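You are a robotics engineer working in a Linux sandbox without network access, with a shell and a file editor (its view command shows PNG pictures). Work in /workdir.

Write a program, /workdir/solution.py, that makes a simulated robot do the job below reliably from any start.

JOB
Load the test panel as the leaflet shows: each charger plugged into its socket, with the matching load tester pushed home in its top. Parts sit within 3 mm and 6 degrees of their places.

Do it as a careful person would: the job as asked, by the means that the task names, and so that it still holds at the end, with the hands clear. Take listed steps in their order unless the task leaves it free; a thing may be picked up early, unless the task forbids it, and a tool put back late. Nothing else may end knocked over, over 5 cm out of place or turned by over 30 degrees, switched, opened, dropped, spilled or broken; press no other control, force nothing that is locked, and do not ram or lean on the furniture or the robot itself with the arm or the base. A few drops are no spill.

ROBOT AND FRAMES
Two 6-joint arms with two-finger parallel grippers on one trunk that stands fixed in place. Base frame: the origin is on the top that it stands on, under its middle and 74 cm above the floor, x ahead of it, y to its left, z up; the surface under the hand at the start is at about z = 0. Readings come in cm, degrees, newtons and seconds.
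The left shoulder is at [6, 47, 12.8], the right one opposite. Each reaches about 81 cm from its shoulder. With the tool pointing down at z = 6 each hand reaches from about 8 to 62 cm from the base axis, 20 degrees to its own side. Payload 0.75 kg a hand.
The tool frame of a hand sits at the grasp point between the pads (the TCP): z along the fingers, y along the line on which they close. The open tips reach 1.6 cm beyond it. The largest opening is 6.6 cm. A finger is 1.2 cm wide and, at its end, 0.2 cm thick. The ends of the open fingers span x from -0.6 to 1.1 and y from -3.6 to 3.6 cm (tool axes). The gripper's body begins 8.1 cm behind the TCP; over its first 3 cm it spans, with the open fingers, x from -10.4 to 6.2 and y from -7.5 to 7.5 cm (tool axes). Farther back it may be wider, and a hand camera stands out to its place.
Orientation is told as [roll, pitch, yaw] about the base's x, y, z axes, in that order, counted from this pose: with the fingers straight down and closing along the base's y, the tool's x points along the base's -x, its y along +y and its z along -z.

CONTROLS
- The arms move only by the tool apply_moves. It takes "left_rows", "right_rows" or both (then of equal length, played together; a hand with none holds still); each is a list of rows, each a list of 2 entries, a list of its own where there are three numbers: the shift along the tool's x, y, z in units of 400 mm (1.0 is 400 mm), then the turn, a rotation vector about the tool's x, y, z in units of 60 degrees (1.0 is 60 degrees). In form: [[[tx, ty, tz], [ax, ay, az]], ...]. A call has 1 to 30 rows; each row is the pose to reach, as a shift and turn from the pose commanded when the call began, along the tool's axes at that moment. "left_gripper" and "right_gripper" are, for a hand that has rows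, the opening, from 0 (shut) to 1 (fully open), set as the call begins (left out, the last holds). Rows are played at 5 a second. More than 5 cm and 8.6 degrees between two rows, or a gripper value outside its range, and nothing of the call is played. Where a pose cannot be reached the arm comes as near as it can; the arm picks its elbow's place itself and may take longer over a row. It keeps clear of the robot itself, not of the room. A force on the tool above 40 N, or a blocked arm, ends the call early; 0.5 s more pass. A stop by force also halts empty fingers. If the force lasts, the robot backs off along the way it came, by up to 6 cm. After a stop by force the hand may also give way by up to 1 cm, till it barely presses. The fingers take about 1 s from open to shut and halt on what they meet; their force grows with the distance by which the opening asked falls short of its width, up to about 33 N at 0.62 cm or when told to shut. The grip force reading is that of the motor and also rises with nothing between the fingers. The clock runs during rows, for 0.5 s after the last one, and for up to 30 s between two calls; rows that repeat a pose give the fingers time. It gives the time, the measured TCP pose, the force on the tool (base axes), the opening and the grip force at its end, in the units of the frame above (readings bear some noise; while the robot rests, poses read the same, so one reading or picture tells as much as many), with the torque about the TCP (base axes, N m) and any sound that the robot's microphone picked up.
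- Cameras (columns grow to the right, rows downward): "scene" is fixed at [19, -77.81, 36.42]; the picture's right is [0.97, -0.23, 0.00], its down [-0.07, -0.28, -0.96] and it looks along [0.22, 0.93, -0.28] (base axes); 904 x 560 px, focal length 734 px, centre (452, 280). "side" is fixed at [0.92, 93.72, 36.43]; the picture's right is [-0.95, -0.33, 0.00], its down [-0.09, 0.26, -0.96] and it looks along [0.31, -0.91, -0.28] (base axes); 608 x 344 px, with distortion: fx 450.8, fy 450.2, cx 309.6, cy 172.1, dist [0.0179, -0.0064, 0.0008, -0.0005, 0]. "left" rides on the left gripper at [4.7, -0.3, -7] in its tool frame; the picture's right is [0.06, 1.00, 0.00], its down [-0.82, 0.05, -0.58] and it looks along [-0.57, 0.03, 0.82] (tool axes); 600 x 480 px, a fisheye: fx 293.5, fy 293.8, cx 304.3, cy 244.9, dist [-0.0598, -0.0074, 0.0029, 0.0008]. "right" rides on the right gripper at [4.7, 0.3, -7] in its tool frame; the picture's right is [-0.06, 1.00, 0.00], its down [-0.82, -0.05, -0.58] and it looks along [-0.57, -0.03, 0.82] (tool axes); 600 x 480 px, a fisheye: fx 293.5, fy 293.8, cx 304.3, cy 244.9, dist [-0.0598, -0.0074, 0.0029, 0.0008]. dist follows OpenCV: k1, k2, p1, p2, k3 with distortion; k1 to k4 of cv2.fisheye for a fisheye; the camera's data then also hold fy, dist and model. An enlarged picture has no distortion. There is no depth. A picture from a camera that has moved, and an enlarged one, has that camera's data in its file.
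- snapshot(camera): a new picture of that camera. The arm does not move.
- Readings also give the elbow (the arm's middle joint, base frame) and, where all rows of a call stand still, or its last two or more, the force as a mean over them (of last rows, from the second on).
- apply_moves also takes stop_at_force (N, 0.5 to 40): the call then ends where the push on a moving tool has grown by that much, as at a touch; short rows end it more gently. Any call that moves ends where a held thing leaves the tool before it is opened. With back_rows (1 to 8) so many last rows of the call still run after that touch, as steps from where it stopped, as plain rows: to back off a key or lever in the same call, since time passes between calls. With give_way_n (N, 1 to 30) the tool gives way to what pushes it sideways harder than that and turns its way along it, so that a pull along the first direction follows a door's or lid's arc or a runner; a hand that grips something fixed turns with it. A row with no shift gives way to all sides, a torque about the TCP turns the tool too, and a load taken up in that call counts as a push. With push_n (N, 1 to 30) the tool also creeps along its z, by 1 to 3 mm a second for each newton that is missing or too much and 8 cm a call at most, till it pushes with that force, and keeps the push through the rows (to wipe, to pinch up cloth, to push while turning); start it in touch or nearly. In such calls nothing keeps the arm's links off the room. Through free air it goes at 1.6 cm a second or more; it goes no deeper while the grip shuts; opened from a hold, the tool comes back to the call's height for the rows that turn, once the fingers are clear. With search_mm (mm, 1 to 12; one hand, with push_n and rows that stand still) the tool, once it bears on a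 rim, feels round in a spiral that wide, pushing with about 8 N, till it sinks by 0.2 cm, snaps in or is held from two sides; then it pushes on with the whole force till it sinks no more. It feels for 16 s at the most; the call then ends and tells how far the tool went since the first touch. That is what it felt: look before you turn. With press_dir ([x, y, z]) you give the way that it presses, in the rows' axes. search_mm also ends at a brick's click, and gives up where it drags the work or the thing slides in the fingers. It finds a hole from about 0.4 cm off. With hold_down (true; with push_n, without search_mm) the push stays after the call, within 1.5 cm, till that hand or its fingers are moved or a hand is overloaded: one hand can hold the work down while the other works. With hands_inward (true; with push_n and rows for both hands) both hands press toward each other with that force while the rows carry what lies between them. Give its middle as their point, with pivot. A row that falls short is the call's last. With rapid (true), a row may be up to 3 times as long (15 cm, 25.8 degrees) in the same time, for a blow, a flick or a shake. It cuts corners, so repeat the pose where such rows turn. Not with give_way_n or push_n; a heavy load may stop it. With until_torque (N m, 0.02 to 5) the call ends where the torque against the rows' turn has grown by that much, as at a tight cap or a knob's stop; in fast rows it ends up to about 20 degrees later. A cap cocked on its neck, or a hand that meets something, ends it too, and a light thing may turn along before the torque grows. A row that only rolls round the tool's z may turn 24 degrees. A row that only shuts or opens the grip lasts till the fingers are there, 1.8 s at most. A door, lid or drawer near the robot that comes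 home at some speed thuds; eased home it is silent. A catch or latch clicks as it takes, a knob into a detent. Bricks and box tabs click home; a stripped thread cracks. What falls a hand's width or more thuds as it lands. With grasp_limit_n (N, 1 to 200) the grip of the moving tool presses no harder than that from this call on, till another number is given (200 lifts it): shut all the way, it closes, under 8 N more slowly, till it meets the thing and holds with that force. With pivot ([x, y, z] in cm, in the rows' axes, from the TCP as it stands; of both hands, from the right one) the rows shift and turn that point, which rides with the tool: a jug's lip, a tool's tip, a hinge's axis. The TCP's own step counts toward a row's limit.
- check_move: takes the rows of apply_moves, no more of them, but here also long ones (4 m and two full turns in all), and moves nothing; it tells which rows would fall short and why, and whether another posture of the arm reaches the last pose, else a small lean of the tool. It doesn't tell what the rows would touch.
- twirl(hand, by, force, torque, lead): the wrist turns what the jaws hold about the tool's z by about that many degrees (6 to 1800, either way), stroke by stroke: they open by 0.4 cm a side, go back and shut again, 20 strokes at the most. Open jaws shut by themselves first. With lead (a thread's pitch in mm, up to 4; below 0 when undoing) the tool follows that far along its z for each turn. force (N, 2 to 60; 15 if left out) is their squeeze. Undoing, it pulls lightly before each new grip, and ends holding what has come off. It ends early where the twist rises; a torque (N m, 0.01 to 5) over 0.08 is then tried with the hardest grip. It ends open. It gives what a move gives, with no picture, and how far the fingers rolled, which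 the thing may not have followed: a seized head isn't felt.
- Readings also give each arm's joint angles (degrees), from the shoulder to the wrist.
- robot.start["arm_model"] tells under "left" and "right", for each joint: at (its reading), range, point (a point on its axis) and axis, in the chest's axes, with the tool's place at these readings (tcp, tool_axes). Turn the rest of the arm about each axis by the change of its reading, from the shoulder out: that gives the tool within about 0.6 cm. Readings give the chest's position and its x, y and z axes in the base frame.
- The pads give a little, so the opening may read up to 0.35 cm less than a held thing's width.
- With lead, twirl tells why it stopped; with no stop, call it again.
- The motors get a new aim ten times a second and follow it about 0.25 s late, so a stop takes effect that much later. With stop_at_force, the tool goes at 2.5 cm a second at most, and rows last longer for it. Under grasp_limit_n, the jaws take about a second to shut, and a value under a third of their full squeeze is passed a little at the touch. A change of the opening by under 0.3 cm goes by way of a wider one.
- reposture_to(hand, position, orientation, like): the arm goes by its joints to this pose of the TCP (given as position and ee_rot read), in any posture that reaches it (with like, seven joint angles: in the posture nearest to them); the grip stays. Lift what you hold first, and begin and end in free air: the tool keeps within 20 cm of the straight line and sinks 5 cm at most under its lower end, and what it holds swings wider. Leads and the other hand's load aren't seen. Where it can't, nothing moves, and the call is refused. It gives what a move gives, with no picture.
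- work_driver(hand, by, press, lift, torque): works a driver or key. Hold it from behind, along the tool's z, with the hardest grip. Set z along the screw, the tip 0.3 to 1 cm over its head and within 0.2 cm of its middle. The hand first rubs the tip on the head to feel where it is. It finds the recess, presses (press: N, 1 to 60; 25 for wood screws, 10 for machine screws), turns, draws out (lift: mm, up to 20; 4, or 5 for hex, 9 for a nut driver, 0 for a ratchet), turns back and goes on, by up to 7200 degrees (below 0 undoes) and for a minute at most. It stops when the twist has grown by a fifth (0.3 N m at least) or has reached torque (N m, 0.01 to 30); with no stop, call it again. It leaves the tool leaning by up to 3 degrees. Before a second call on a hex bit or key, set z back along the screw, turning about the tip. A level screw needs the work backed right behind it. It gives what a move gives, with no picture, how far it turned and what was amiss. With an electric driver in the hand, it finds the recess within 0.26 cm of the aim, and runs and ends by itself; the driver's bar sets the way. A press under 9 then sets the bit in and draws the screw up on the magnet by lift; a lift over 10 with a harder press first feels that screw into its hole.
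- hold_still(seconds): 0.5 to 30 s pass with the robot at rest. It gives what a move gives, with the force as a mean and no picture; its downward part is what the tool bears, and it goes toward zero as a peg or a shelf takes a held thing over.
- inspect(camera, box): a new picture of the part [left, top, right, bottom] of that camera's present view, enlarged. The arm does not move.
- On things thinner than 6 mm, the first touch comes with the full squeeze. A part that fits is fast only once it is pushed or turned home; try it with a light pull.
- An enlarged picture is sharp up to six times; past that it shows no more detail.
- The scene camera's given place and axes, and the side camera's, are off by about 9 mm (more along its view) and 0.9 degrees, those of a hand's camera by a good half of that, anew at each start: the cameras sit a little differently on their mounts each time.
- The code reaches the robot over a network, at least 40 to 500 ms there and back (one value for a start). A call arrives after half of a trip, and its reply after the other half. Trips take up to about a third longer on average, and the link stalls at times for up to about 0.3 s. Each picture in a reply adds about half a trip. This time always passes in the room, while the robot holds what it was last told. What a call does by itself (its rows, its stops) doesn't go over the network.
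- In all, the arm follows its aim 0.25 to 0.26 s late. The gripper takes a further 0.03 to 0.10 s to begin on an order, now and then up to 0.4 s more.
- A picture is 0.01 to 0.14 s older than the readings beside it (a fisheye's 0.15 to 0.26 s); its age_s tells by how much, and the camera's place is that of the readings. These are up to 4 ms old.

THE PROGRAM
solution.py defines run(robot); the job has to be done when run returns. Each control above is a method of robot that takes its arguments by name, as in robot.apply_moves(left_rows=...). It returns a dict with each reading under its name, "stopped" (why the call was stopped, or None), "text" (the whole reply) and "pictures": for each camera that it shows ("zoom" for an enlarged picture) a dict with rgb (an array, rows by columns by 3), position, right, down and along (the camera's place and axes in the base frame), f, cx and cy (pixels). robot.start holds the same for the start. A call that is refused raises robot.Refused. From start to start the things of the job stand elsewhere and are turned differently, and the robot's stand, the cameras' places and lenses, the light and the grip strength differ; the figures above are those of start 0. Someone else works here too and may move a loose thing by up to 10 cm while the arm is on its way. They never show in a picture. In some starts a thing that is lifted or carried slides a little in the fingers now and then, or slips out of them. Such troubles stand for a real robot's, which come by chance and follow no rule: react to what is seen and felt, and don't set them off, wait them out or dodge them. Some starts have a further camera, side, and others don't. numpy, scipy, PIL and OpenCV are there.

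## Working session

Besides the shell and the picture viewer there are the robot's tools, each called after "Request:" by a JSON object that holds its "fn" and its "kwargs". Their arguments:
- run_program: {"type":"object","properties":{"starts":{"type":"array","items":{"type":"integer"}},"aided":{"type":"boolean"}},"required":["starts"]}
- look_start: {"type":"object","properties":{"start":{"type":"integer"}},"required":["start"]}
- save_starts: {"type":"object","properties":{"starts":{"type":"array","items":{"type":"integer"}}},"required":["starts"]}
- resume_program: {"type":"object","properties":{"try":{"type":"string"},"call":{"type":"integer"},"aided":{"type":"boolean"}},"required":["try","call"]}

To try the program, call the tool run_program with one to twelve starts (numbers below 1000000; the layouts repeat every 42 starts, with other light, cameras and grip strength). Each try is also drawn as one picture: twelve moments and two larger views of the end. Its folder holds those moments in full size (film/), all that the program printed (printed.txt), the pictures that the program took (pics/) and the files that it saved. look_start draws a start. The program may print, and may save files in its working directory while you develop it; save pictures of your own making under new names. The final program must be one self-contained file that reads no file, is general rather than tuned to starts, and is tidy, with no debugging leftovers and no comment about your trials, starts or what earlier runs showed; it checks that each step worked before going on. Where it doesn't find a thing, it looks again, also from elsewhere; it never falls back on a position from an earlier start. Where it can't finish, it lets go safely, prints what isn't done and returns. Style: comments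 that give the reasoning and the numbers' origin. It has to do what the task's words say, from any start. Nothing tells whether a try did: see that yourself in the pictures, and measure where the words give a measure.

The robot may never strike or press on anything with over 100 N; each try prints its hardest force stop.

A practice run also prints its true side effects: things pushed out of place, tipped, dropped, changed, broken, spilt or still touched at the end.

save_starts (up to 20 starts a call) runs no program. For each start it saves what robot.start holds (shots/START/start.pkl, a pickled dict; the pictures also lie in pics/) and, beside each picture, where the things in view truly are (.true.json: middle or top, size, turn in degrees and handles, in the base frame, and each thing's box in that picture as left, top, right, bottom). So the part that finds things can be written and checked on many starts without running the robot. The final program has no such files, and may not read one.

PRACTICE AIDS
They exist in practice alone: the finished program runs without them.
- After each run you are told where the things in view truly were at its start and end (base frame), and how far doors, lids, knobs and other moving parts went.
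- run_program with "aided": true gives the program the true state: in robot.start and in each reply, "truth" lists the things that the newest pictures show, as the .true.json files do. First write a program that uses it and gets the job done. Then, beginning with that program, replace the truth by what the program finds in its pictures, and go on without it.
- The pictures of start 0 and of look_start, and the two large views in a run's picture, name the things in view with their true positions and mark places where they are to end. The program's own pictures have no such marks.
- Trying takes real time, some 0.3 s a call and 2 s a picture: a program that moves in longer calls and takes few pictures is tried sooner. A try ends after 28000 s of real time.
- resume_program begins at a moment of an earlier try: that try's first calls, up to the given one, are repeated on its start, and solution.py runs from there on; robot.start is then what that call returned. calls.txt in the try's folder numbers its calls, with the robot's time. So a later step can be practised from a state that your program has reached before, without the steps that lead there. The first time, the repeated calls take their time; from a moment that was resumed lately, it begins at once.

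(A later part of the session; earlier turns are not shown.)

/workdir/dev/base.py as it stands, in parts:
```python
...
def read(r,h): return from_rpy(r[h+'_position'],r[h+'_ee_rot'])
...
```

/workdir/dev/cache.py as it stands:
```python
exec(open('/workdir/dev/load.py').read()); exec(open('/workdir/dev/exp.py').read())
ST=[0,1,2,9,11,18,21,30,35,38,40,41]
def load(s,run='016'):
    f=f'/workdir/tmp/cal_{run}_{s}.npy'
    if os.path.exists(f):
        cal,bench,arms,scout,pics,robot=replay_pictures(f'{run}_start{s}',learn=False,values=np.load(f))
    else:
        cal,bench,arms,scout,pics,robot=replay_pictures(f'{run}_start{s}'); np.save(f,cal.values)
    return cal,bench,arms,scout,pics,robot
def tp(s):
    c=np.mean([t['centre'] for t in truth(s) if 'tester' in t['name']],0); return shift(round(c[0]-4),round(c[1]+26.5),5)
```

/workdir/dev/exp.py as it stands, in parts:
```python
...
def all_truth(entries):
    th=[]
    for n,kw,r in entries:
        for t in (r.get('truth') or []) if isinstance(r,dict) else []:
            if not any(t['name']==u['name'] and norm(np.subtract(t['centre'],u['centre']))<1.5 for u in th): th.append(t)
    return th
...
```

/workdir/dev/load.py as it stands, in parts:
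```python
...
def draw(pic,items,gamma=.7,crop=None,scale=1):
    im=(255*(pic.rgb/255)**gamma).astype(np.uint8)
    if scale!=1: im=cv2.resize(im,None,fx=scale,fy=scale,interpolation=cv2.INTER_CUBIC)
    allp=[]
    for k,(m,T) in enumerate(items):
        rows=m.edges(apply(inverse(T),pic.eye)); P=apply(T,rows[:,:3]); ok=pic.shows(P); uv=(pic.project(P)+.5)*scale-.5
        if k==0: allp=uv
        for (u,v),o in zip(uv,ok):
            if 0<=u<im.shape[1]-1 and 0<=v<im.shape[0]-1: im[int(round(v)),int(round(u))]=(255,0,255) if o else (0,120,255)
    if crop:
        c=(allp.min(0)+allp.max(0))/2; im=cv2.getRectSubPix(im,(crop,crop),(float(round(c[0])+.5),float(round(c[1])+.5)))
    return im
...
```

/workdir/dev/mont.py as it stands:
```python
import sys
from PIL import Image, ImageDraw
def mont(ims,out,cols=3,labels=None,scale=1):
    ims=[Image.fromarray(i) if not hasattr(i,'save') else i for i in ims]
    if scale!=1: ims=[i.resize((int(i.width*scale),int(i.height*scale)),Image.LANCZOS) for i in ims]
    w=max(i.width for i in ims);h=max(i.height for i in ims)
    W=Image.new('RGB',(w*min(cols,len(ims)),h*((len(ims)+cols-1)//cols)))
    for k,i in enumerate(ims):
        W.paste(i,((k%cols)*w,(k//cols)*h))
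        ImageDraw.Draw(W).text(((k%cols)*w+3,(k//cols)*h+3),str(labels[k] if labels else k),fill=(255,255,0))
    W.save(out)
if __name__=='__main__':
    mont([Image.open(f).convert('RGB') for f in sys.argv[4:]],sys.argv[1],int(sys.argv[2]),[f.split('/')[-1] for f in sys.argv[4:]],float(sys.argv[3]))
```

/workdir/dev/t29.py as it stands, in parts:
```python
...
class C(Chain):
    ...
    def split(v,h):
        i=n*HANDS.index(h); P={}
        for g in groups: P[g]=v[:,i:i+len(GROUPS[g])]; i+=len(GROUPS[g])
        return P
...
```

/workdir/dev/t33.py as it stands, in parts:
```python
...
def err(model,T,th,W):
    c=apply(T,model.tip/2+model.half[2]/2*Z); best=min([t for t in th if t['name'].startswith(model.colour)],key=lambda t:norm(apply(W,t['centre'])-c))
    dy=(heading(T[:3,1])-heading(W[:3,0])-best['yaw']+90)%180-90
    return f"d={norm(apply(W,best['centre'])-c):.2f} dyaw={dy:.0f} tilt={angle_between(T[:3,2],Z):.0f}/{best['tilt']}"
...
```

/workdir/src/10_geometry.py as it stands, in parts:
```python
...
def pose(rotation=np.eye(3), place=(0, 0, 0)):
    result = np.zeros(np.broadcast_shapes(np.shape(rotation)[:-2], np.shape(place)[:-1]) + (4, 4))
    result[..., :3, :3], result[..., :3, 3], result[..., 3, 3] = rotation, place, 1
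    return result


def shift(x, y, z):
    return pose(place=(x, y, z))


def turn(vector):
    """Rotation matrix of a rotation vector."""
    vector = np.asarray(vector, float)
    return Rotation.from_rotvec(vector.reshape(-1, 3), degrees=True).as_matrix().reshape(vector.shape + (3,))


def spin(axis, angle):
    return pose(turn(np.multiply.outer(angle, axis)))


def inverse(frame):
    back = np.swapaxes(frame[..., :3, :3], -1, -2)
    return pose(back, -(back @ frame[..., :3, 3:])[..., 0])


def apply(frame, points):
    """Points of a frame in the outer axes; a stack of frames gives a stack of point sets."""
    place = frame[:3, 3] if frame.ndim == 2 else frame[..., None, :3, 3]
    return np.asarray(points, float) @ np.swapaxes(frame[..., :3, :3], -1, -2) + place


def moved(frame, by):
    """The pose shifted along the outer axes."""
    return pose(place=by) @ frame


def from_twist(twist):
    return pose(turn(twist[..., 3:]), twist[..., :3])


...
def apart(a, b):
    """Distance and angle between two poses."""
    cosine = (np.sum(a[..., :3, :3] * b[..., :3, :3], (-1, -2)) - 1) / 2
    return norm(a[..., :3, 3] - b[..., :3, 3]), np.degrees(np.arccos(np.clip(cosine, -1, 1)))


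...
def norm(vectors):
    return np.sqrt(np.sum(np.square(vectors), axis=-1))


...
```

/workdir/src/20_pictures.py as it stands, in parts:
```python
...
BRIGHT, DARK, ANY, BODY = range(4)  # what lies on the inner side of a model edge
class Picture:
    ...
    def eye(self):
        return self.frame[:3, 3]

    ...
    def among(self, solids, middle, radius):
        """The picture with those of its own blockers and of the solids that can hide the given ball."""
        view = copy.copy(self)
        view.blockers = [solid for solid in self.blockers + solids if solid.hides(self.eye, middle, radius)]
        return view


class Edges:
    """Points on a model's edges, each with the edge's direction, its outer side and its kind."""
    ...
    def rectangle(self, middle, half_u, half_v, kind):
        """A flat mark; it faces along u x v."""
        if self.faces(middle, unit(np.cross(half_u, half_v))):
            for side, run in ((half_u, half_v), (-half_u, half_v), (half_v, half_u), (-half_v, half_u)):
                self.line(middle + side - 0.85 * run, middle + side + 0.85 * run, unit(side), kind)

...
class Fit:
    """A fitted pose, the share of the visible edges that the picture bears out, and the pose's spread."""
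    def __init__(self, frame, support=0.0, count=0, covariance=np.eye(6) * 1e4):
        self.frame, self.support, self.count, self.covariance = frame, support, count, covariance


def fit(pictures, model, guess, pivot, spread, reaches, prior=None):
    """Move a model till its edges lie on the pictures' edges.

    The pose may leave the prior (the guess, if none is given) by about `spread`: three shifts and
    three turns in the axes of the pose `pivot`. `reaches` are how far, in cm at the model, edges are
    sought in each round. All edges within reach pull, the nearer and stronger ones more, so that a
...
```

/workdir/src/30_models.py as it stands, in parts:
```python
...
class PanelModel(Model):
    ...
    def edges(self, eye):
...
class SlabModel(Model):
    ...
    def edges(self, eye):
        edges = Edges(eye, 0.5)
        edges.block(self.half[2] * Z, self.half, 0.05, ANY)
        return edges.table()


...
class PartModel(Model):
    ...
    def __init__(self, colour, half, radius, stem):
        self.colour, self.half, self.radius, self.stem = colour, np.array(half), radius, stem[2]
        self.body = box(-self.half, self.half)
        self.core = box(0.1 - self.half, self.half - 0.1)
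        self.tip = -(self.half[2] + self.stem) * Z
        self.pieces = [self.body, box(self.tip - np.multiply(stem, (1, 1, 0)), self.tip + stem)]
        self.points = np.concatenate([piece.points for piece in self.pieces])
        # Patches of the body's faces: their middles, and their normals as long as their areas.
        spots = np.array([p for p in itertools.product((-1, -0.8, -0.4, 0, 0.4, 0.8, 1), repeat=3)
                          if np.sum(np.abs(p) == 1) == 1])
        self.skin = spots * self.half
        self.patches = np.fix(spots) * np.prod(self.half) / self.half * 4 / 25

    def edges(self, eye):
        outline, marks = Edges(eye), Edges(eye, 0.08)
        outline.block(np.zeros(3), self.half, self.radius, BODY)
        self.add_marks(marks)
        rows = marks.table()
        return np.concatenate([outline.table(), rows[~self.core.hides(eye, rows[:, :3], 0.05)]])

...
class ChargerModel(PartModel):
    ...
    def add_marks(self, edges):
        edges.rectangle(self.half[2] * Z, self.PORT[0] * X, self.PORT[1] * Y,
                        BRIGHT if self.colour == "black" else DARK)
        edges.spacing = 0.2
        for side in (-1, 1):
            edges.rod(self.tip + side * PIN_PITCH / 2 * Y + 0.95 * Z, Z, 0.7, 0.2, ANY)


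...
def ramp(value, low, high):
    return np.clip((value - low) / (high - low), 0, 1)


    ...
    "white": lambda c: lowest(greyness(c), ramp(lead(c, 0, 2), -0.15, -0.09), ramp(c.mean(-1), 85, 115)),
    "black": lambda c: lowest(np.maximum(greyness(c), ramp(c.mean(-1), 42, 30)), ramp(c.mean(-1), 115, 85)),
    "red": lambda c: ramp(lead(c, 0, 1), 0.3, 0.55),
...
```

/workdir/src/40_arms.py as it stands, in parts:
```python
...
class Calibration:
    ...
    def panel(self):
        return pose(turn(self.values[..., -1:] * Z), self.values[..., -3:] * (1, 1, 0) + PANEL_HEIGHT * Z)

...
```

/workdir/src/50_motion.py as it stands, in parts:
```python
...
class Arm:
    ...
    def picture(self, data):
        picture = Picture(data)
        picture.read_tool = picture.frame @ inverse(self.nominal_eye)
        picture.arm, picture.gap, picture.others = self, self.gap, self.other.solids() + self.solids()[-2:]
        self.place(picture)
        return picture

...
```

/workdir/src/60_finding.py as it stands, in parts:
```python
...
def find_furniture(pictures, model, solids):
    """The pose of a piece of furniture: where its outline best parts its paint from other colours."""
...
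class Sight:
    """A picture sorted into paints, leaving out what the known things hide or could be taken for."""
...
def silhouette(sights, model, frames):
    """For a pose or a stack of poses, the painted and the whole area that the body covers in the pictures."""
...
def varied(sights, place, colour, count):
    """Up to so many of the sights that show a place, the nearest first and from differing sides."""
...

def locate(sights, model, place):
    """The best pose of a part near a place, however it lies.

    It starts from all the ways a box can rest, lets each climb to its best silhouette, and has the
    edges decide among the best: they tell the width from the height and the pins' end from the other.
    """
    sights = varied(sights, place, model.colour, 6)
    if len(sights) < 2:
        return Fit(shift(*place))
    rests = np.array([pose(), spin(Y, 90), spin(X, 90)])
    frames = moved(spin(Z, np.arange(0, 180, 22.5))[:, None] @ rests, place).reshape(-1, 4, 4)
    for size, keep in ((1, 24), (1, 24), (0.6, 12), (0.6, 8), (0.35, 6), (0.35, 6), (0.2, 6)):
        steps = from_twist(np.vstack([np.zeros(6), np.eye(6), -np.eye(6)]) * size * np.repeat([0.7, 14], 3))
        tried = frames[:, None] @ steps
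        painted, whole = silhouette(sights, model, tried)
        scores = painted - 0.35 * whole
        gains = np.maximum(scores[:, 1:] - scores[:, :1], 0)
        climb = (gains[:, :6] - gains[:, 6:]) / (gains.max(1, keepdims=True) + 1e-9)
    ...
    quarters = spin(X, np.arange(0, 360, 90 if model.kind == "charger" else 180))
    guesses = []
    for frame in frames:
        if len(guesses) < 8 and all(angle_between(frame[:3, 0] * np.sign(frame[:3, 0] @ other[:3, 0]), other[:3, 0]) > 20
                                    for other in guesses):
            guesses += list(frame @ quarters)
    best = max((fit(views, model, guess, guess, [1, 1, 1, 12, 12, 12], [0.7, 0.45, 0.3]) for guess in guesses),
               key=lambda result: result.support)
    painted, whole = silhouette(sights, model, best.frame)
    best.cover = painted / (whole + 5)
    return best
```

```bash
cd /workdir; cat > dev/t34.py <<'E'
exec(open('/workdir/dev/t33.py').read().split("if __name__")[0])
import re
rng=np.random.default_rng(0); ims=[];lab=[]
for s in map(int,sys.argv[2:]):
    cal,bench,arms,scout,pics,robot=load(s); W=cal.panel()@inverse(tp(s)); th=all_truth(robot.old)
    for m,T in zip(FURNITURE,(None,shift(4,27.5,-5),shift(4,-26.5,-5))):
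        bench.furniture[m.name]=m.solid.at(cal.panel()@T if T is not None else find_furniture(scout.pictures[:19],m,bench.robot).frame)
    del bench.furniture['wall']
    groups={}
    for l in open(f'runs/016_start{s}/log.txt'):
        m=re.match(r'charger (\d+) \[(.*)\]',l)
        if m: groups.setdefault(m[2],[]).append([p for p in pics if p.call==int(m[1])][0])
    for k,ps in groups.items():
        c=np.array(k.split(),float); t=min(th,key=lambda t:norm(t['centre']-c)); m=MODELS[t['name'].split()[0]]; sights=[Sight(p,bench) for p in ps]; res=[]
        t0=time.process_time()
        for sub in ([0,1,2],[0,1],[0,2],[1,2]):
            if max(sub)<len(sights): res.append(locate([sights[i] for i in sub],m,apply(W,c)+rng.uniform(-1,1,3)+.7*Z))
        ref=res[0]; e=err(m,ref.frame,th,W); mm=re.search(r'd=([\d.]+) dyaw=(\S+) tilt=(\d+)/(\d+)',e)
        bad=float(mm[1])>.25 or abs(int(mm[3])-int(mm[4]))>4
        d=[(norm(r.frame[:3,3]-ref.frame[:3,3]),min(apart(r.frame,ref.frame@spin(Z,k))[1] for k in (0,180))) for r in res[1:]]
        print(s,m.colour[:2],' '.join(f'{r.support:.2f}/{getattr(r,"cover",0):.2f}' for r in res),e if bad else '',[f'{a:.1f},{b:.0f}' for a,b in d if a>.25 or b>5] or '',flush=True)
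        for r,sub,(a,b) in zip(res,([0,1,2],[0,1],[0,2],[1,2]),[(bad,0)]+d):
            if a>.3 or b>8: ims+=[draw(sights[i].picture,[(m,r.frame)],crop=330) for i in sub[:2]]; lab+=[s,s]
if ims: mont(ims[:24],sys.argv[1],6,lab,.9)
E
(python3 dev/t34.py tmp/a.png 0 9 1 2 11 18 > tmp/o1 & python3 dev/t34.py tmp/b.png 21 30 35 38 40 41 > tmp/o2; wait); cat tmp/o1 tmp/o2 | grep -v leaflet | awk '{printf "%s | ",$0; if(NR%3==0)print ""}'
```

```text
0 bl 0.64/0.88 0.63/0.84 0.64/0.84 0.65/0.86  ['0.1,6'] | 0 bl 0.51/0.86 0.67/0.84 0.54/0.82 0.66/0.84 d=0.19 dyaw=1 tilt=26/17 ['0.3,9', '0.9,15', '0.3,10'] | 0 wh 0.76/0.86 0.81/0.87 0.79/0.83 0.73/0.80   | 
0 gr 0.72/0.87 0.74/0.86 0.77/0.86 0.68/0.83   | 0 wh 0.72/0.85 0.79/0.87 0.78/0.82 0.69/0.80   | 0 gr 0.68/0.86 0.68/0.86 0.74/0.83 0.67/0.81   | 
9 gr 0.73/0.88 0.77/0.88 0.73/0.86 0.70/0.84   | 9 wh 0.70/0.78 0.79/0.84 0.69/0.75 0.66/0.70   | 9 bl 0.60/0.85 0.59/0.86 0.59/0.78 0.62/0.81  ['0.1,7', '0.3,10'] | 
9 gr 0.63/0.89 0.71/0.87 0.69/0.87 0.61/0.82  ['0.0,174'] | 9 bl 0.55/0.84 0.55/0.84 0.59/0.80 0.58/0.79   | 9 wh 0.68/0.78 0.75/0.79 0.72/0.78 0.68/0.69  ['0.0,6', '0.0,6'] | 
1 gr 0.77/0.88 0.75/0.84 0.82/0.89 0.74/0.84   | 1 wh 0.79/0.80 0.79/0.73 0.81/0.80 0.56/0.81  ['1.0,62'] | 1 wh 0.77/0.85 0.82/0.87 0.77/0.82 0.75/0.79   | 
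1 gr 0.76/0.87 0.76/0.85 0.77/0.86 0.73/0.82   | 1 bl 0.63/0.81 0.63/0.81 0.66/0.80 0.62/0.78   | 1 bl 0.63/0.86 0.64/0.83 0.66/0.83 0.63/0.82   | 
2 gr 0.78/0.87 0.81/0.87 0.79/0.83 0.76/0.82   | 2 gr 0.75/0.89 0.75/0.86 0.74/0.87 0.69/0.84   | 2 wh 0.76/0.70 0.78/0.75 0.77/0.64 0.74/0.64   | 
2 wh 0.79/0.84 0.80/0.86 0.80/0.81 0.77/0.78   | 2 bl 0.60/0.88 0.63/0.86 0.61/0.85 0.58/0.84   | 2 bl 0.68/0.81 0.57/0.77 0.67/0.77 0.50/0.74  ['0.1,11', '0.1,11'] | 
11 gr 0.78/0.88 0.77/0.86 0.80/0.85 0.78/0.84  ['0.1,5'] | 11 gr 0.70/0.89 0.66/0.86 0.77/0.86 0.69/0.84   | 11 bl 0.59/0.87 0.61/0.82 0.64/0.84 0.59/0.83   | 
11 wh 0.79/0.70 0.79/0.72 0.80/0.71 0.59/0.52  ['0.2,8', '1.1,87'] | 11 wh 0.77/0.85 0.78/0.86 0.79/0.82 0.75/0.80   | 11 bl 0.57/0.78 0.59/0.78 0.59/0.80 0.57/0.74   | 
18 gr 0.79/0.88 0.51/0.78 0.51/0.69 0.80/0.83  ['1.3,70', '0.6,55'] | 18 wh 0.80/0.77 0.83/0.79 0.83/0.78 0.78/0.68   | 18 bl 0.71/0.85 0.74/0.85 0.75/0.84 0.69/0.83   | 
18 wh 0.78/0.75 0.83/0.79 0.80/0.76 0.75/0.66   | 18 gr 0.77/0.88 0.79/0.86 0.76/0.86 0.74/0.81   | 18 bl 0.69/0.91 0.74/0.84 0.69/0.87 0.68/0.87   | 
21 gr 0.75/0.85 0.76/0.82 0.75/0.81 0.51/0.75  ['1.1,4'] | 21 wh 0.78/0.80 0.82/0.86 0.80/0.76 0.75/0.73   | 21 bl 0.65/0.89 0.65/0.84 0.66/0.89 0.62/0.86   | 
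21 bl 0.69/0.84 0.72/0.81 0.68/0.79 0.70/0.85   | 21 wh 0.76/0.86 0.80/0.85 0.79/0.84 0.71/0.79   | 21 gr 0.74/0.90 0.77/0.88 0.75/0.87 0.73/0.86   | 
30 gr 0.78/0.90 0.81/0.88 0.78/0.86 0.77/0.86  ['0.2,8'] | 30 bl 0.75/0.83 0.77/0.82 0.39/0.68 0.70/0.76  ['0.2,7', '1.5,168'] | 30 wh 0.45/0.76 0.55/0.81 0.53/0.67 0.41/0.68 d=1.84 dyaw=3 tilt=97/41 ['0.2,8', '0.9,161', '1.3,86'] | 
30 wh 0.79/0.85 0.82/0.87 0.79/0.81 0.79/0.79   | 30 bl 0.66/0.85 0.67/0.84 0.68/0.80 0.68/0.82  ['0.3,12'] | 30 gr 0.74/0.88 0.77/0.85 0.76/0.86 0.73/0.82   | 
35 bl 0.64/0.81 0.66/0.79 0.72/0.86 0.54/0.72 d=0.45 dyaw=1 tilt=89/90 ['0.1,178'] | 35 gr 0.75/0.85 0.77/0.83 0.76/0.84 0.76/0.82   | 35 gr 0.74/0.87 0.75/0.87 0.74/0.85 0.72/0.83   | 
35 wh 0.76/0.80 0.82/0.85 0.75/0.76 0.73/0.73   | 35 wh 0.76/0.85 0.79/0.86 0.78/0.81 0.74/0.78  ['0.1,7'] | 35 bl 0.67/0.84 0.67/0.84 0.71/0.83 0.64/0.81   | 
38 gr 0.78/0.89 0.77/0.86 0.81/0.88 0.77/0.84   | 38 wh 0.80/0.85 0.82/0.86 0.82/0.82 0.78/0.78   | 38 gr 0.76/0.84 0.76/0.79 0.77/0.82 0.74/0.81   | 
38 bl 0.62/0.86 0.62/0.80 0.69/0.87 0.58/0.81   | 38 wh 0.79/0.83 0.82/0.86 0.79/0.79 0.77/0.76   | 38 bl 0.65/0.88 0.67/0.85 0.67/0.86 0.63/0.85   | 
40 bl 0.67/0.85 0.68/0.83 0.67/0.83 0.60/0.77  ['0.0,176'] | 40 wh 0.77/0.81 0.82/0.81 0.78/0.82 0.77/0.75   | 40 gr 0.72/0.88 0.73/0.87 0.73/0.87 0.72/0.83   | 
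40 bl 0.63/0.88 0.67/0.86 0.62/0.83 0.48/0.76  ['0.1,6', '0.5,89'] | 40 wh 0.73/0.74 0.80/0.77 0.76/0.76 0.73/0.65  ['0.1,5'] | 40 gr 0.70/0.87 0.74/0.87 0.72/0.86 0.68/0.84   | 
41 bl 0.62/0.80 0.64/0.80 0.41/0.69 0.59/0.74  ['0.9,90'] | 41 wh 0.78/0.82 0.79/0.78 0.76/0.80 0.77/0.80   | 41 gr 0.71/0.90 0.77/0.86 0.74/0.87 0.67/0.85   | 
41 wh 0.74/0.80 0.79/0.83 0.76/0.79 0.70/0.73   | 41 gr 0.67/0.88 0.71/0.87 0.67/0.87 0.64/0.82   | 41 bl 0.60/0.81 0.62/0.81 0.63/0.83 0.58/0.80   | 
```

```bash
cd /workdir; python3 - <<'E'
s=open('src/60_finding.py').read()
a=s.index('    rests = np.array([pose()'); b=s.index('    painted, whole = silhouette(sights, model, best.frame)')
s=s[:a]+'''    resting = spin(Z, np.arange(0, 180, 22.5))[:, None] @ np.array([pose(), spin(Y, 90), spin(X, 90)])
    leaning = spin(Z, np.arange(0, 360, 30))[:, None] @ np.array([spin(Y, 45), spin(X, 45), spin(X, 45) @ spin(Y, 90)])
    frames = moved(np.concatenate([resting, leaning]).reshape(-1, 4, 4), place)
    for size, keep in ((1, 60), (1, 40), (0.7, 24), (0.6, 16), (0.4, 12), (0.4, 12), (0.25, 12), (0.15, 12)):
        stride = size * np.repeat([0.7, 14], 3)
        tried = frames[:, None] @ from_twist(np.vstack([np.zeros(6), np.eye(6), -np.eye(6)]) * stride)
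        painted, whole = silhouette(sights, model, tried)
        scores = painted - 0.35 * whole
        gains = np.maximum(scores[:, 1:] - scores[:, :1], 0)
        climb = (gains[:, :6] - gains[:, 6:]) / (gains.max(1, keepdims=True) + 1e-9)
        frames = (frames @ from_twist(0.7 * climb * stride))[np.argsort(-scores.max(1))[:keep]]
    views = [sight.picture.among(sight.solids, place, 6) for sight in sights]

    def settle(guess):
        return fit(views, model, guess, guess, [1, 1, 1, 15, 15, 15], [0.6, 0.45, 0.3])
    distinct = []
    for frame in frames:
        if all(np.abs(np.diag(frame.T @ other)[:3]).min() < 0.96 for other in distinct):
            distinct.append(frame)
    best = max((settle(frame @ spin(X, end)) for frame in distinct[:3] for end in (0, 180)), key=Fit.evidence)
    best = max((settle(best.frame @ spin(X, quarter)) for quarter in range(0, 360, 90)), key=Fit.evidence)
    best = settle(best.frame)
'''+s[b:]
open('src/60_finding.py','w').write(s)
s=open('src/20_pictures.py').read()
s=s.replace('''count, covariance


def fit(''','''count, covariance

    def evidence(self):
        """By how many edge points the support exceeds what clutter gives a wrong pose."""
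        return (self.support - 0.35) * self.count


def fit(''')
open('src/20_pictures.py','w').write(s)
s=open('src/30_models.py').read()
s=s.replace('''        edges.rectangle(self.half[2] * Z, self.PORT[0] * X, self.PORT[1] * Y,
                        BRIGHT if self.colour == "black" else DARK)
        edges.spacing = 0.2
''','''        if self.colour != "black":
            edges.rectangle(self.half[2] * Z, self.PORT[0] * X, self.PORT[1] * Y, DARK)
''').replace("outline, marks = Edges(eye), Edges(eye, 0.08)","outline, marks = Edges(eye), Edges(eye, 0.12)")
open('src/30_models.py','w').write(s)
E
cat > dev/z.sh <<'E'
(python3 dev/t34.py tmp/a.png 0 9 1 2 11 18 > tmp/o1 & python3 dev/t34.py tmp/b.png 21 30 35 38 40 41 > tmp/o2; wait); cat tmp/o1 tmp/o2 | grep -E "\[|d="
E
time sh dev/z.sh
```

```text
0 bl 0.63/0.90 0.65/0.85 0.66/0.84 0.66/0.86  ['0.1,5', '0.2,7']
0 bl 0.60/0.88 0.57/0.84 0.53/0.83 0.56/0.84  ['0.1,180', '0.4,171', '0.0,179']
9 bl 0.62/0.84 0.64/0.85 0.62/0.78 0.62/0.82  ['0.1,7', '0.3,11']
9 wh 0.69/0.78 0.75/0.79 0.72/0.78 0.68/0.69  ['0.0,6', '0.1,6']
1 wh 0.64/0.81 0.80/0.74 0.81/0.81 0.80/0.81 d=1.94 dyaw=-1 tilt=152/29 ['0.0,179', '0.1,179', '0.0,179']
2 gr 0.78/0.88 0.77/0.87 0.59/0.86 0.76/0.82  ['0.1,131']
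2 wh 0.78/0.84 0.79/0.86 0.80/0.81 0.77/0.78  ['0.1,7']
11 gr 0.79/0.88 0.79/0.86 0.80/0.85 0.55/0.77  ['0.1,5', '0.2,48']
11 gr 0.71/0.89 0.68/0.87 0.57/0.79 0.70/0.84  ['0.2,44']
11 wh 0.78/0.70 0.60/0.62 0.82/0.70 0.53/0.51  ['1.0,87', '1.1,89']
18 bl 0.70/0.89 0.75/0.84 0.65/0.88 0.65/0.86  ['0.2,6']
21 gr 0.76/0.85 0.77/0.82 0.77/0.82 0.53/0.75  ['0.4,88']
21 bl 0.65/0.88 0.58/0.83 0.66/0.89 0.62/0.87  ['0.2,54']
21 bl 0.66/0.84 0.67/0.80 0.73/0.78 0.65/0.83  ['0.3,1']
21 wh 0.70/0.84 0.80/0.85 0.78/0.84 0.73/0.79  ['0.2,15', '0.1,13', '0.2,14']
30 bl 0.57/0.82 0.77/0.80 0.62/0.83 0.52/0.77 d=0.84 dyaw=-1 tilt=37/90 ['0.3,55', '0.4,55']
30 wh 0.81/0.81 0.54/0.84 0.82/0.83 0.81/0.77  ['1.3,137']
35 bl 0.67/0.81 0.69/0.78 0.71/0.85 0.69/0.73 d=0.44 dyaw=1 tilt=89/90 
35 gr 0.74/0.87 0.75/0.87 0.75/0.85 0.48/0.81  ['0.2,25']
38 gr 0.80/0.89 0.64/0.79 0.82/0.87 0.78/0.84  ['0.6,25']
40 bl 0.64/0.88 0.67/0.88 0.62/0.82 0.46/0.73  ['0.6,85']
41 bl 0.60/0.83 0.65/0.81 0.61/0.86 0.56/0.78  ['0.1,6']
real	3m20.955s
user	5m58.278s
sys	0m15.450s
```

View /workdir/tmp/b.png

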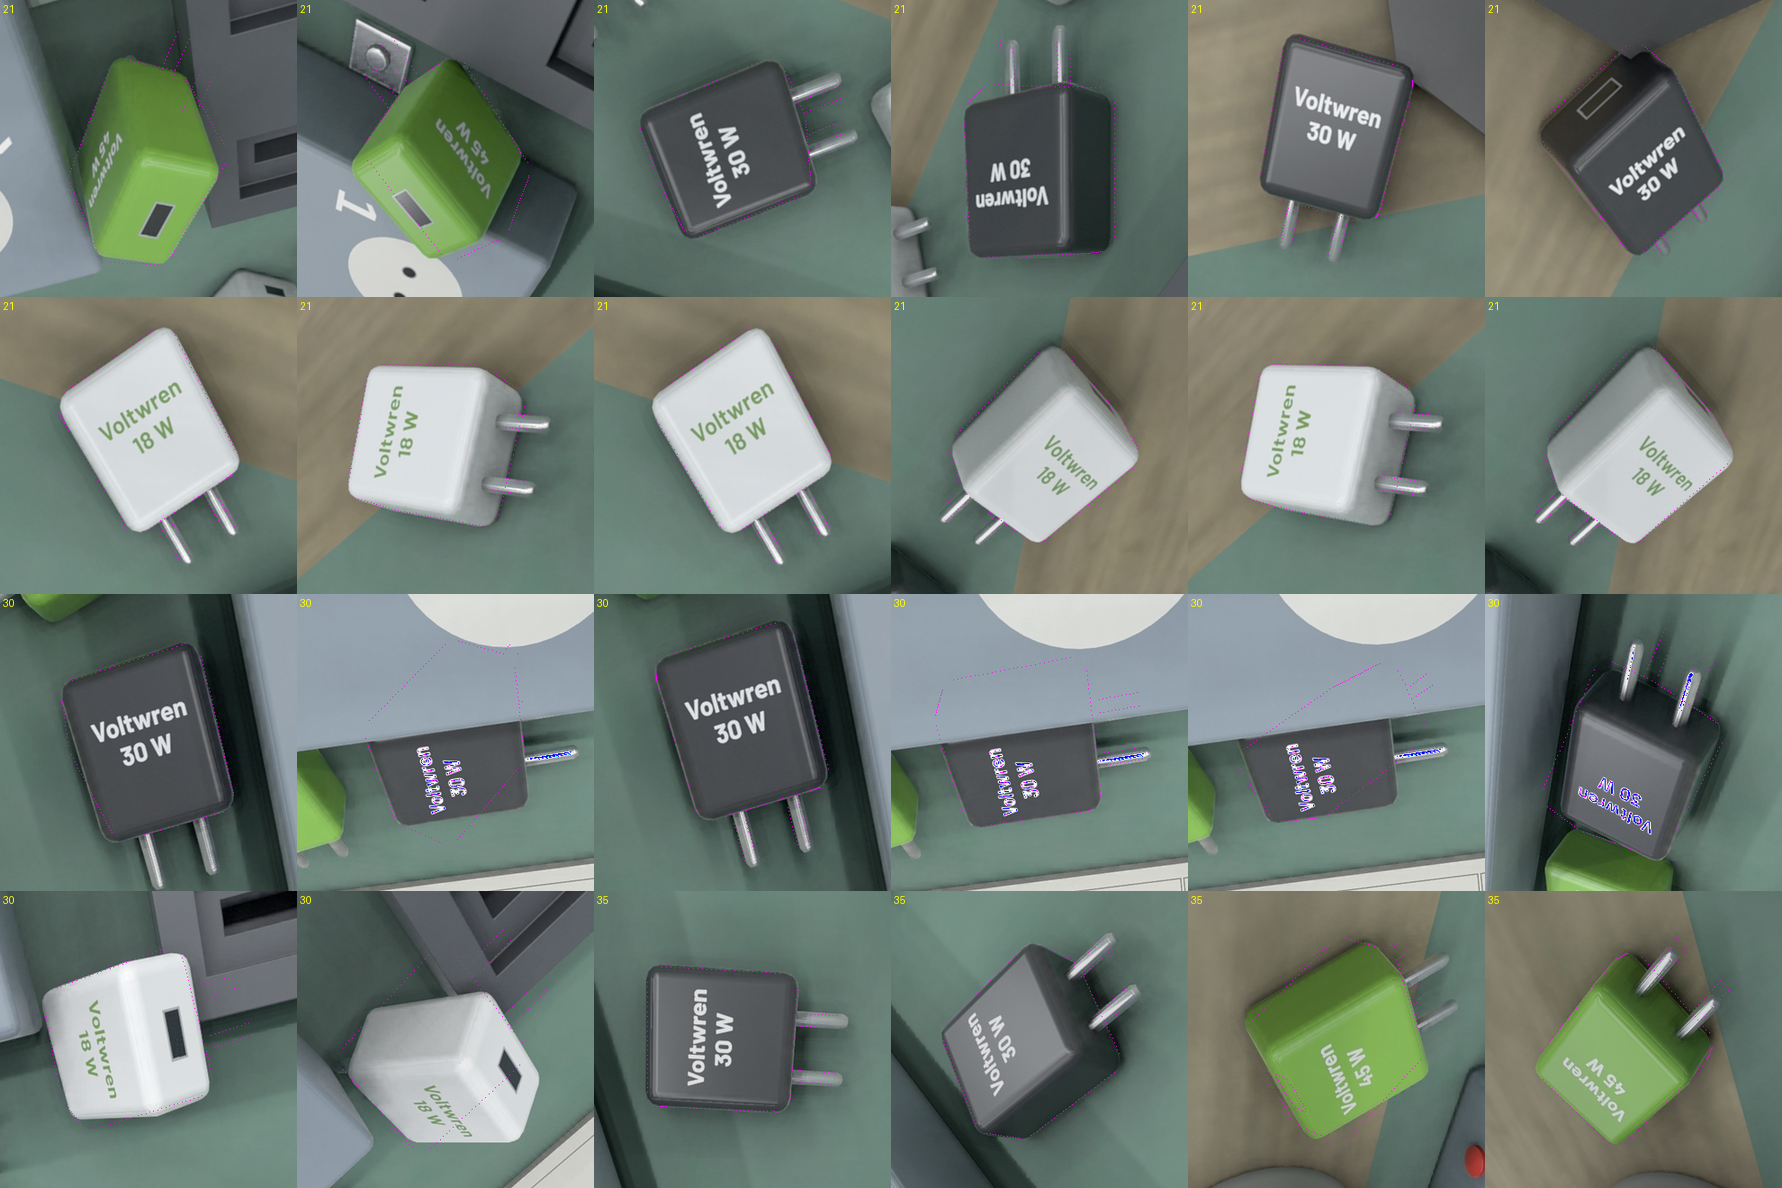

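```bash
cd /workdir; python3 - <<'E'
s=open('src/60_finding.py').read()
a=s.index('def locate(')
s=s[:a]+'''def climb(sights, model, frames, freedom):
    """Let poses climb to their best silhouettes, by shifts and turns in the base's axes. The best come first."""
    for size, share in ((1, 1), (1, 0.6), (0.7, 0.6), (0.5, 0.7), (0.35, 1), (0.25, 1), (0.15, 1)):
        steps = (size * np.diag(np.repeat([0.7, 14], 3)))[freedom]
        nudges = from_twist(np.vstack([steps[:1] * 0, steps, -steps]))
        turned = nudges[:, :3, :3] @ frames[:, None, :3, :3]
        painted, whole = silhouette(sights, model, pose(turned, frames[:, None, :3, 3] + nudges[:, :3, 3]))
        scores = painted - 0.35 * whole
        gains = np.maximum(scores[:, 1:] - scores[:, :1], 0).reshape(len(frames), 2, -1)
        step = 0.7 * (gains[:, 0] - gains[:, 1]) @ steps / (gains.max((1, 2))[:, None] + 1e-9)
        frames = pose(turn(step[:, 3:]) @ frames[:, :3, :3], frames[:, :3, 3] + step[:, :3])
        frames = frames[np.argsort(-scores.max(1))[:max(3, int(share * len(frames)))]]
    return frames


def locate(sights, model, place, hints=()):
    """The best pose of a part near a place, however it lies.

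    Each way that a box can rest, and leaning poses, are tried against the silhouettes. The edges then
    decide among the best: they tell the width from the height and the stem's end from the other.
    """
    sights = varied(sights, place, model.colour, 6)
    if len(sights) < 2:
        return Fit(shift(*place))
    guesses = []
    for rest in (pose(), spin(Y, 90), spin(X, 90)):
        guesses.append(climb(sights, model, moved(spin(Z, np.arange(0, 180, 22.5)) @ rest, place), [0, 1, 2, 5])[0])
    leaning = spin(Z, np.arange(0, 360, 30))[:, None] @ np.array([spin(Y, 45), spin(X, 45), spin(X, 45) @ spin(Y, 90)])
    for frame in climb(sights, model, np.concatenate([guesses, moved(leaning.reshape(-1, 4, 4), place)]), range(6)):
        if len(guesses) < 6 and all(np.abs(np.diag(frame.T @ other)[:3]).min() < 0.98 for other in guesses):
            guesses.append(frame)
    views = [sight.picture.among(sight.solids, place, 6) for sight in sights]

    def settle(guess):
        return fit(views, model, guess, guess, [1, 1, 1, 15, 15, 15], [0.6, 0.45, 0.3])
    fits = sorted((settle(guess) for guess in guesses + list(hints)), key=Fit.evidence)
    fits += [settle(one.frame @ spin(X, quarter)) for one in fits[-2:] for quarter in range(0, 360, 90)]
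    if DEBUG: print([(round(f.support,2),f.count) for f in fits])
    best = settle(max(fits, key=Fit.evidence).frame)
    painted, whole = silhouette(sights, model, best.frame)
    best.cover = painted / (whole + 5)
    return best
DEBUG=0
'''
open('src/60_finding.py','w').write(s)
s=open('src/30_models.py').read()
s=s.replace("ramp(c.mean(-1), 115, 85))","ramp(c.mean(-1), 135, 100))")
open('src/30_models.py','w').write(s)
s=open('dev/load.py').read()
s=s.replace("(255*(pic.rgb/255)**gamma)","(255*np.clip(pic.rgb/255,0,1)**gamma)")
open('dev/load.py','w').write(s)
E
time sh dev/z.sh
```

```text
0 bl 0.63/0.90 0.65/0.86 0.66/0.85 0.66/0.87  ['0.1,5', '0.2,7']
0 bl 0.59/0.89 0.57/0.84 0.59/0.83 0.55/0.86  ['0.1,180', '0.4,9', '0.0,179']
9 bl 0.62/0.85 0.55/0.84 0.61/0.79 0.63/0.83  ['0.1,60', '0.3,13']
9 wh 0.70/0.77 0.76/0.79 0.53/0.74 0.68/0.69  ['0.2,39']
1 bl 0.49/0.81 0.64/0.84 0.63/0.86 0.59/0.83  ['0.1,59', '0.0,60', '0.1,61']
1 bl 0.64/0.87 0.64/0.84 0.52/0.74 0.64/0.82  ['0.1,38']
2 gr 0.78/0.88 0.80/0.88 0.74/0.81 0.76/0.82  ['0.3,11']
2 wh 0.78/0.84 0.79/0.86 0.80/0.81 0.77/0.78  ['0.1,7']
2 bl 0.61/0.89 0.52/0.75 0.63/0.86 0.46/0.86  ['0.1,37', '0.1,178']
11 gr 0.59/0.81 0.65/0.81 0.80/0.85 0.78/0.84  ['0.1,54', '0.1,54']
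11 gr 0.71/0.89 0.66/0.84 0.72/0.86 0.70/0.84  ['0.0,60']
11 wh 0.78/0.70 0.78/0.72 0.82/0.70 0.54/0.59  ['0.9,35']
18 wh 0.80/0.77 0.83/0.79 0.56/0.79 0.78/0.68  ['1.0,34']
18 bl 0.73/0.87 0.66/0.81 0.76/0.86 0.68/0.83  ['0.0,54']
18 bl 0.69/0.90 0.75/0.86 0.58/0.85 0.65/0.87  ['0.1,49']
21 bl 0.66/0.90 0.67/0.87 0.73/0.90 0.68/0.87  ['0.3,1']
21 wh 0.76/0.85 0.79/0.85 0.74/0.83 0.73/0.79  ['0.2,13']
21 gr 0.76/0.90 0.78/0.88 0.66/0.81 0.74/0.86  ['0.2,31']
30 gr 0.78/0.90 0.78/0.87 0.60/0.73 0.78/0.85  ['0.2,44']
30 bl 0.73/0.86 0.77/0.82 0.53/0.84 0.45/0.72  ['0.3,14', '0.4,59', '1.7,93']
30 wh 0.81/0.81 0.80/0.78 0.53/0.66 0.81/0.77  ['0.5,24']
30 wh 0.79/0.85 0.81/0.87 0.78/0.81 0.55/0.75  ['0.2,44']
35 bl 0.68/0.86 0.70/0.86 0.71/0.86 0.69/0.83 d=0.43 dyaw=1 tilt=89/90 
35 gr 0.76/0.85 0.77/0.83 0.77/0.84 0.50/0.75  ['0.7,72']
35 gr 0.60/0.80 0.75/0.87 0.59/0.83 0.75/0.83  ['0.1,53', '0.1,70', '0.1,57']
35 wh 0.77/0.80 0.82/0.85 0.61/0.72 0.74/0.73  ['1.3,85']
35 bl 0.54/0.77 0.59/0.75 0.60/0.77 0.65/0.82  ['0.1,7', '0.2,18', '0.0,51']
38 gr 0.80/0.89 0.66/0.79 0.81/0.87 0.78/0.84  ['0.6,24']
40 wh 0.57/0.75 0.56/0.72 0.78/0.82 0.77/0.75  ['0.2,6', '0.0,57', '0.1,57']
40 bl 0.65/0.88 0.67/0.88 0.60/0.83 0.50/0.80  ['0.1,5', '0.2,42']
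40 gr 0.71/0.88 0.63/0.79 0.73/0.86 0.68/0.84  ['0.2,48']
41 wh 0.78/0.82 0.65/0.82 0.77/0.80 0.77/0.80  ['0.1,179']
41 bl 0.59/0.86 0.66/0.83 0.61/0.87 0.57/0.82  ['0.1,6']
real	3m50.071s
user	7m6.059s
sys	0m11.540s
```

```bash
cd /workdir; sed 's/^import re/import re; DEBUG=1/' dev/t34.py > tmp/t.py; python3 tmp/t.py tmp/a.png 40 | sed -n 6,10p
```

```text
[(0.29, 480), (0.43, 524), (0.44, 514), (0.45, 512), (0.61, 508), (0.61, 508), (0.61, 508), (0.37, 522), (0.78, 522), (0.35, 504), (0.61, 508), (0.37, 522), (0.78, 522), (0.35, 504)]
[(0.33, 348), (0.34, 348), (0.43, 347), (0.53, 320), (0.63, 322), (0.67, 358), (0.63, 322), (0.34, 322), (0.83, 322), (0.37, 348), (0.82, 323), (0.32, 339), (0.53, 348), (0.33, 348)]
[(0.34, 348), (0.39, 320), (0.44, 338), (0.53, 348), (0.59, 363), (0.62, 348), (0.59, 363), (0.4, 348), (0.78, 348), (0.36, 350), (0.62, 348), (0.39, 348), (0.49, 340), (0.38, 342)]
[(0.28, 320), (0.31, 348), (0.32, 348), (0.32, 348), (0.35, 343), (0.49, 334), (0.38, 349), (0.61, 334), (0.33, 348), (0.76, 348), (0.5, 336), (0.32, 348), (0.41, 340), (0.34, 360)]
40 wh 0.78/0.81 0.82/0.81 0.78/0.82 0.77/0.75  
```

```bash
cd /workdir; python3 - <<'E'
s=open('src/30_models.py').read()
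s=s.replace("itertools.product((-1, -0.8, -0.4, 0, 0.4, 0.8, 1), repeat=3)","itertools.product((-1, -0.91, -0.6, 0, 0.6, 0.91, 1), repeat=3)")
s=s.replace("# Patches of the body's faces: their middles, and their normals as long as their areas.","# Spots on the body's faces, denser toward the rims, and their normals as long as their shares of area.")
open('src/30_models.py','w').write(s)
s=open('src/60_finding.py').read()
a=s.index('    def settle(guess)'); b=s.index('    if DEBUG')
s=s[:a]+'''    def settle(guess):
        return fit(views, model, guess, guess, [1, 1, 1, 15, 15, 15], [0.6, 0.45, 0.3])
    guesses += [guess @ spin(X, 90) for guess in guesses[1:2]] + list(hints)
    fits = sorted((settle(guess) for guess in guesses), key=Fit.evidence)
    fits += [settle(one.frame @ spin(X, quarter)) for one, quarter in zip(fits[:-4:-1] + 2 * fits[-1:], (180, 180, 180, 90, 270))]
'''+s[b:]
open('src/60_finding.py','w').write(s)
E
time sh dev/z.sh
```

```text
0 bl 0.61/0.81 0.63/0.79 0.64/0.79 0.67/0.75  ['0.2,7']
0 bl 0.56/0.81 0.48/0.76 0.53/0.74 0.54/0.76 d=0.53 dyaw=-1 tilt=7/17 ['0.0,179', '0.1,179', '0.3,171']
9 bl 0.51/0.67 0.58/0.78 0.61/0.76 0.63/0.76  ['0.1,53', '0.9,60', '0.1,59']
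1 wh 0.65/0.73 0.80/0.64 0.81/0.77 0.79/0.71 d=1.94 dyaw=-1 tilt=152/29 ['0.1,180', '0.1,179', '0.0,179']
1 bl 0.50/0.67 0.63/0.73 0.63/0.79 0.58/0.71  ['0.1,59', '0.0,59', '0.1,61']
2 wh 0.79/0.72 0.80/0.76 0.81/0.72 0.77/0.65  ['0.2,7']
2 bl 0.67/0.78 0.71/0.80 0.49/0.65 0.45/0.68  ['1.6,90', '0.6,41']
11 gr 0.79/0.77 0.80/0.78 0.81/0.81 0.37/0.67  ['0.1,5', '1.1,43']
11 wh 0.62/0.65 0.79/0.60 0.82/0.66 0.43/0.43 d=1.13 dyaw=36 tilt=91/90 ['1.2,86', '1.1,83', '1.1,92']
11 bl 0.57/0.76 0.56/0.74 0.59/0.77 0.46/0.71  ['1.0,16']
18 gr 0.80/0.69 0.68/0.64 0.80/0.71 0.80/0.63  ['0.0,179']
18 wh 0.79/0.66 0.83/0.72 0.43/0.59 0.76/0.57  ['0.6,81']
21 bl 0.64/0.81 0.56/0.66 0.67/0.81 0.62/0.77  ['1.0,58']
30 gr 0.81/0.84 0.81/0.83 0.66/0.74 0.81/0.77  ['0.3,15']
30 bl 0.69/0.82 0.74/0.82 0.72/0.82 0.69/0.75  ['0.1,7']
35 bl 0.68/0.81 0.66/0.80 0.71/0.83 0.70/0.75 d=0.43 dyaw=1 tilt=89/90 
35 gr 0.76/0.74 0.78/0.73 0.77/0.75 0.62/0.67  ['0.0,180']
35 gr 0.76/0.78 0.77/0.78 0.78/0.78 0.43/0.63  ['0.2,144']
38 wh 0.81/0.74 0.83/0.76 0.82/0.75 0.52/0.57  ['0.1,47']
38 gr 0.76/0.69 0.78/0.62 0.66/0.71 0.74/0.65  ['0.0,180']
40 bl 0.64/0.79 0.68/0.79 0.63/0.80 0.50/0.74  ['0.0,180']
41 wh 0.78/0.69 0.65/0.65 0.77/0.71 0.77/0.65  ['0.0,179']
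real	2m23.451s
user	4m29.891s
sys	0m7.327s
```

```bash
cd /workdir; cat > dev/t35.py <<'E'
exec(open('/workdir/dev/t33.py').read().split("if __name__")[0])
import re
rng=np.random.default_rng(0); ims=[];lab=[]
s=int(sys.argv[1])
cal,bench,arms,scout,pics,robot=load(s); W=cal.panel()@inverse(tp(s)); th=all_truth(robot.old)
for m,T in zip(FURNITURE,(None,shift(4,27.5,-5),shift(4,-26.5,-5))):
    bench.furniture[m.name]=m.solid.at(cal.panel()@T if T is not None else find_furniture(scout.pictures[:19],m,bench.robot).frame)
del bench.furniture['wall']
groups={}
for l in open(f'runs/016_start{s}/log.txt'):
    m=re.match(r'charger (\d+) \[(.*)\]',l)
    if m: groups.setdefault(m[2],[]).append([p for p in pics if p.call==int(m[1])][0])
oc=climb; of=fit
def climb(si,m,fr,fre):
    r=oc(si,m,fr,fre); p,w=silhouette(si,m,r); print('climb',[(T[:3,3].round(1).tolist(),T[2,:3].round(1).tolist(),round(a-.35*b)) for T,a,b in zip(r[:3],p,w)]); return r
def fit(*a,**k):
    r=of(*a,**k); print('  fit',a[2][2,:3],'->',r.frame[2,:3],r.frame[:3,3],round(r.support,2),r.count); return r
for gi in map(int,sys.argv[2:]):
    k,ps=list(groups.items())[gi]
    c=np.array(k.split(),float); t=min(th,key=lambda t:norm(t['centre']-c)); m=MODELS[t['name'].split()[0]]; sights=[Sight(p,bench) for p in ps]; print(t)
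    for _ in range(1): r=locate(sights,m,apply(W,c)+np.array([.9,-.9,1.5]))
    for si in sights: ims+=[draw(si.picture,[(m,r.frame)]),np.dstack([si.paints[m.colour]*255,cv2.resize(si.usable[m.colour].astype(np.uint8)*100,(600,600)),si.paints[m.colour]*255]).astype(np.uint8)]
mont(ims,'tmp/a.png',6,None,.5)
E
python3 dev/t35.py 1 1 4
```

```text
{'name': 'white fast charger', 'centre': [37.2, 11.7, 3.0], 'size': [4.4, 2.8, 6.9], 'yaw': 0.0, 'tilt': 29, 'foot_top_z': [-0.7, 6.7]}
climb [([37.4, 11.0, 3.2], [0.0, 0.0, 1.0], 22), ([37.3, 10.9, 3.0], [0.0, 0.0, 1.0], 23), ([37.2, 10.8, 4.3], [0.0, 0.0, 1.0], 22)]
climb [([37.5, 11.1, 3.5], [-1.0, 0.0, 0.0], 25), ([37.6, 11.0, 3.5], [-1.0, 0.0, 0.0], 25), ([37.3, 10.2, 3.2], [-1.0, 0.0, 0.0], 23)]
climb [([37.5, 10.6, 3.4], [0.0, 1.0, 0.0], 22), ([37.6, 11.2, 3.1], [0.0, 1.0, 0.0], 21), ([37.5, 11.2, 3.4], [0.0, 1.0, 0.0], 21)]
climb [([37.3, 10.8, 3.1], [-0.6, 0.2, 0.8], 30), ([37.4, 10.8, 2.9], [0.5, -0.2, 0.9], 30), ([37.4, 10.8, 3.2], [-0.6, 0.3, 0.8], 30)]
  fit [0. 0. 1.] -> [0.14 0.03 0.99] [37.16 11.33  3.42] 0.25 435
  fit [-1.  0.  0.] -> [-0.89 -0.45  0.06] [37.43 10.91  3.61] 0.38 450
  fit [0. 1. 0.] -> [0.21 0.98 0.  ] [37.37 10.77  3.68] 0.42 502
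  fit [-0.59  0.17  0.79] -> [-0.51  0.03  0.86] [37.13 11.21  3.87] 0.66 393
  fit [-0.61  0.26  0.75] -> [-0.79  0.04  0.61] [37.13 10.82  3.53] 0.6 290
  fit [0.2  0.59 0.78] -> [0.37 0.49 0.79] [37.11 10.8   3.6 ] 0.42 333
  fit [-1.  0.  0.] -> [-0.99 -0.02  0.14] [37.13 10.87  3.74] 0.39 392
  fit [-0.51 -0.03 -0.86] -> [-0.48  0.   -0.88] [37.12 11.27  3.87] 0.65 489
  fit [-0.79 -0.04 -0.61] -> [-0.55 -0.03 -0.83] [37.13 11.15  3.84] 0.57 447
  fit [ 0.21 -0.98 -0.  ] -> [ 0.18 -0.98  0.01] [37.35 10.62  3.47] 0.34 468
  fit [-0.51  0.86 -0.03] -> [-0.55  0.84  0.04] [37.4  11.19  3.9 ] 0.44 422
  fit [-0.51 -0.86  0.03] -> [-0.55 -0.83 -0.06] [37.4  11.18  3.91] 0.4 442
  fit [-0.48  0.   -0.88] -> [-0.48  0.   -0.88] [37.12 11.28  3.87] 0.65 476
{'name': 'black fast charger', 'centre': [47.9, 23.8, 1.4], 'size': [4.4, 2.8, 6.9], 'yaw': 153.0, 'tilt': 90, 'foot_top_z': [0.0, 2.8]}
climb [([48.1, 24.5, 1.7], [0.0, 0.0, 1.0], 26), ([48.3, 23.8, 1.8], [0.0, 0.0, 1.0], 22), ([48.1, 23.8, 2.0], [0.0, 0.0, 1.0], 21)]
climb [([48.2, 24.1, 1.5], [-1.0, 0.0, 0.0], 29), ([48.5, 23.8, 1.3], [-1.0, 0.0, 0.0], 26), ([48.6, 23.9, 1.5], [-1.0, 0.0, 0.0], 25)]
climb [([48.2, 24.4, 1.4], [0.0, 1.0, 0.0], 26), ([48.5, 24.1, 2.2], [0.0, 1.0, 0.0], 21), ([48.6, 23.7, 2.1], [0.0, 1.0, 0.0], 20)]
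climb [([48.3, 24.5, 1.0], [-1.0, -0.0, -0.1], 38), ([48.3, 24.3, 0.5], [0.2, 0.2, 1.0], 35), ([48.4, 24.5, 0.5], [0.2, 1.0, -0.1], 35)]
  fit [0. 0. 1.] -> [-0.02 -0.03  1.  ] [47.66 24.94  2.46] 0.38 390
  fit [-1.  0.  0.] -> [-1.   -0.04 -0.03] [48.36 24.53  1.33] 0.62 499
  fit [0. 1. 0.] -> [-0.03  0.99 -0.13] [48.23 24.22  1.22] 0.28 501
  fit [0.17 0.18 0.97] -> [0.23 0.2  0.95] [48.44 24.36  0.77] 0.39 379
  fit [ 0.17  0.97 -0.14] -> [ 0.45  0.89 -0.05] [48.4  24.48  1.19] 0.5 496
  fit [0.14 0.74 0.65] -> [0.06 0.74 0.66] [47.75 24.45  1.87] 0.33 429
  fit [-1.  0.  0.] -> [-0.99 -0.1   0.1 ] [48.28 24.43  1.43] 0.24 471
  fit [-1.    0.04  0.03] -> [-1.    0.03  0.  ] [48.35 24.54  1.33] 0.44 465
  fit [ 0.45 -0.89  0.05] -> [ 0.43 -0.9   0.01] [48.43 24.51  1.15] 0.37 487
  fit [ 0.23 -0.2  -0.95] -> [ 0.18 -0.23 -0.96] [48.43 24.39  0.84] 0.32 513
  fit [-1.   -0.03  0.04] -> [-1.   -0.02 -0.02] [47.94 24.78  1.62] 0.28 471
  fit [-1.    0.03 -0.04] -> [-1.    0.06  0.05] [47.93 24.81  1.67] 0.29 443
  fit [-1.   -0.04 -0.03] -> [-1.   -0.02 -0.03] [48.35 24.53  1.34] 0.62 473
```

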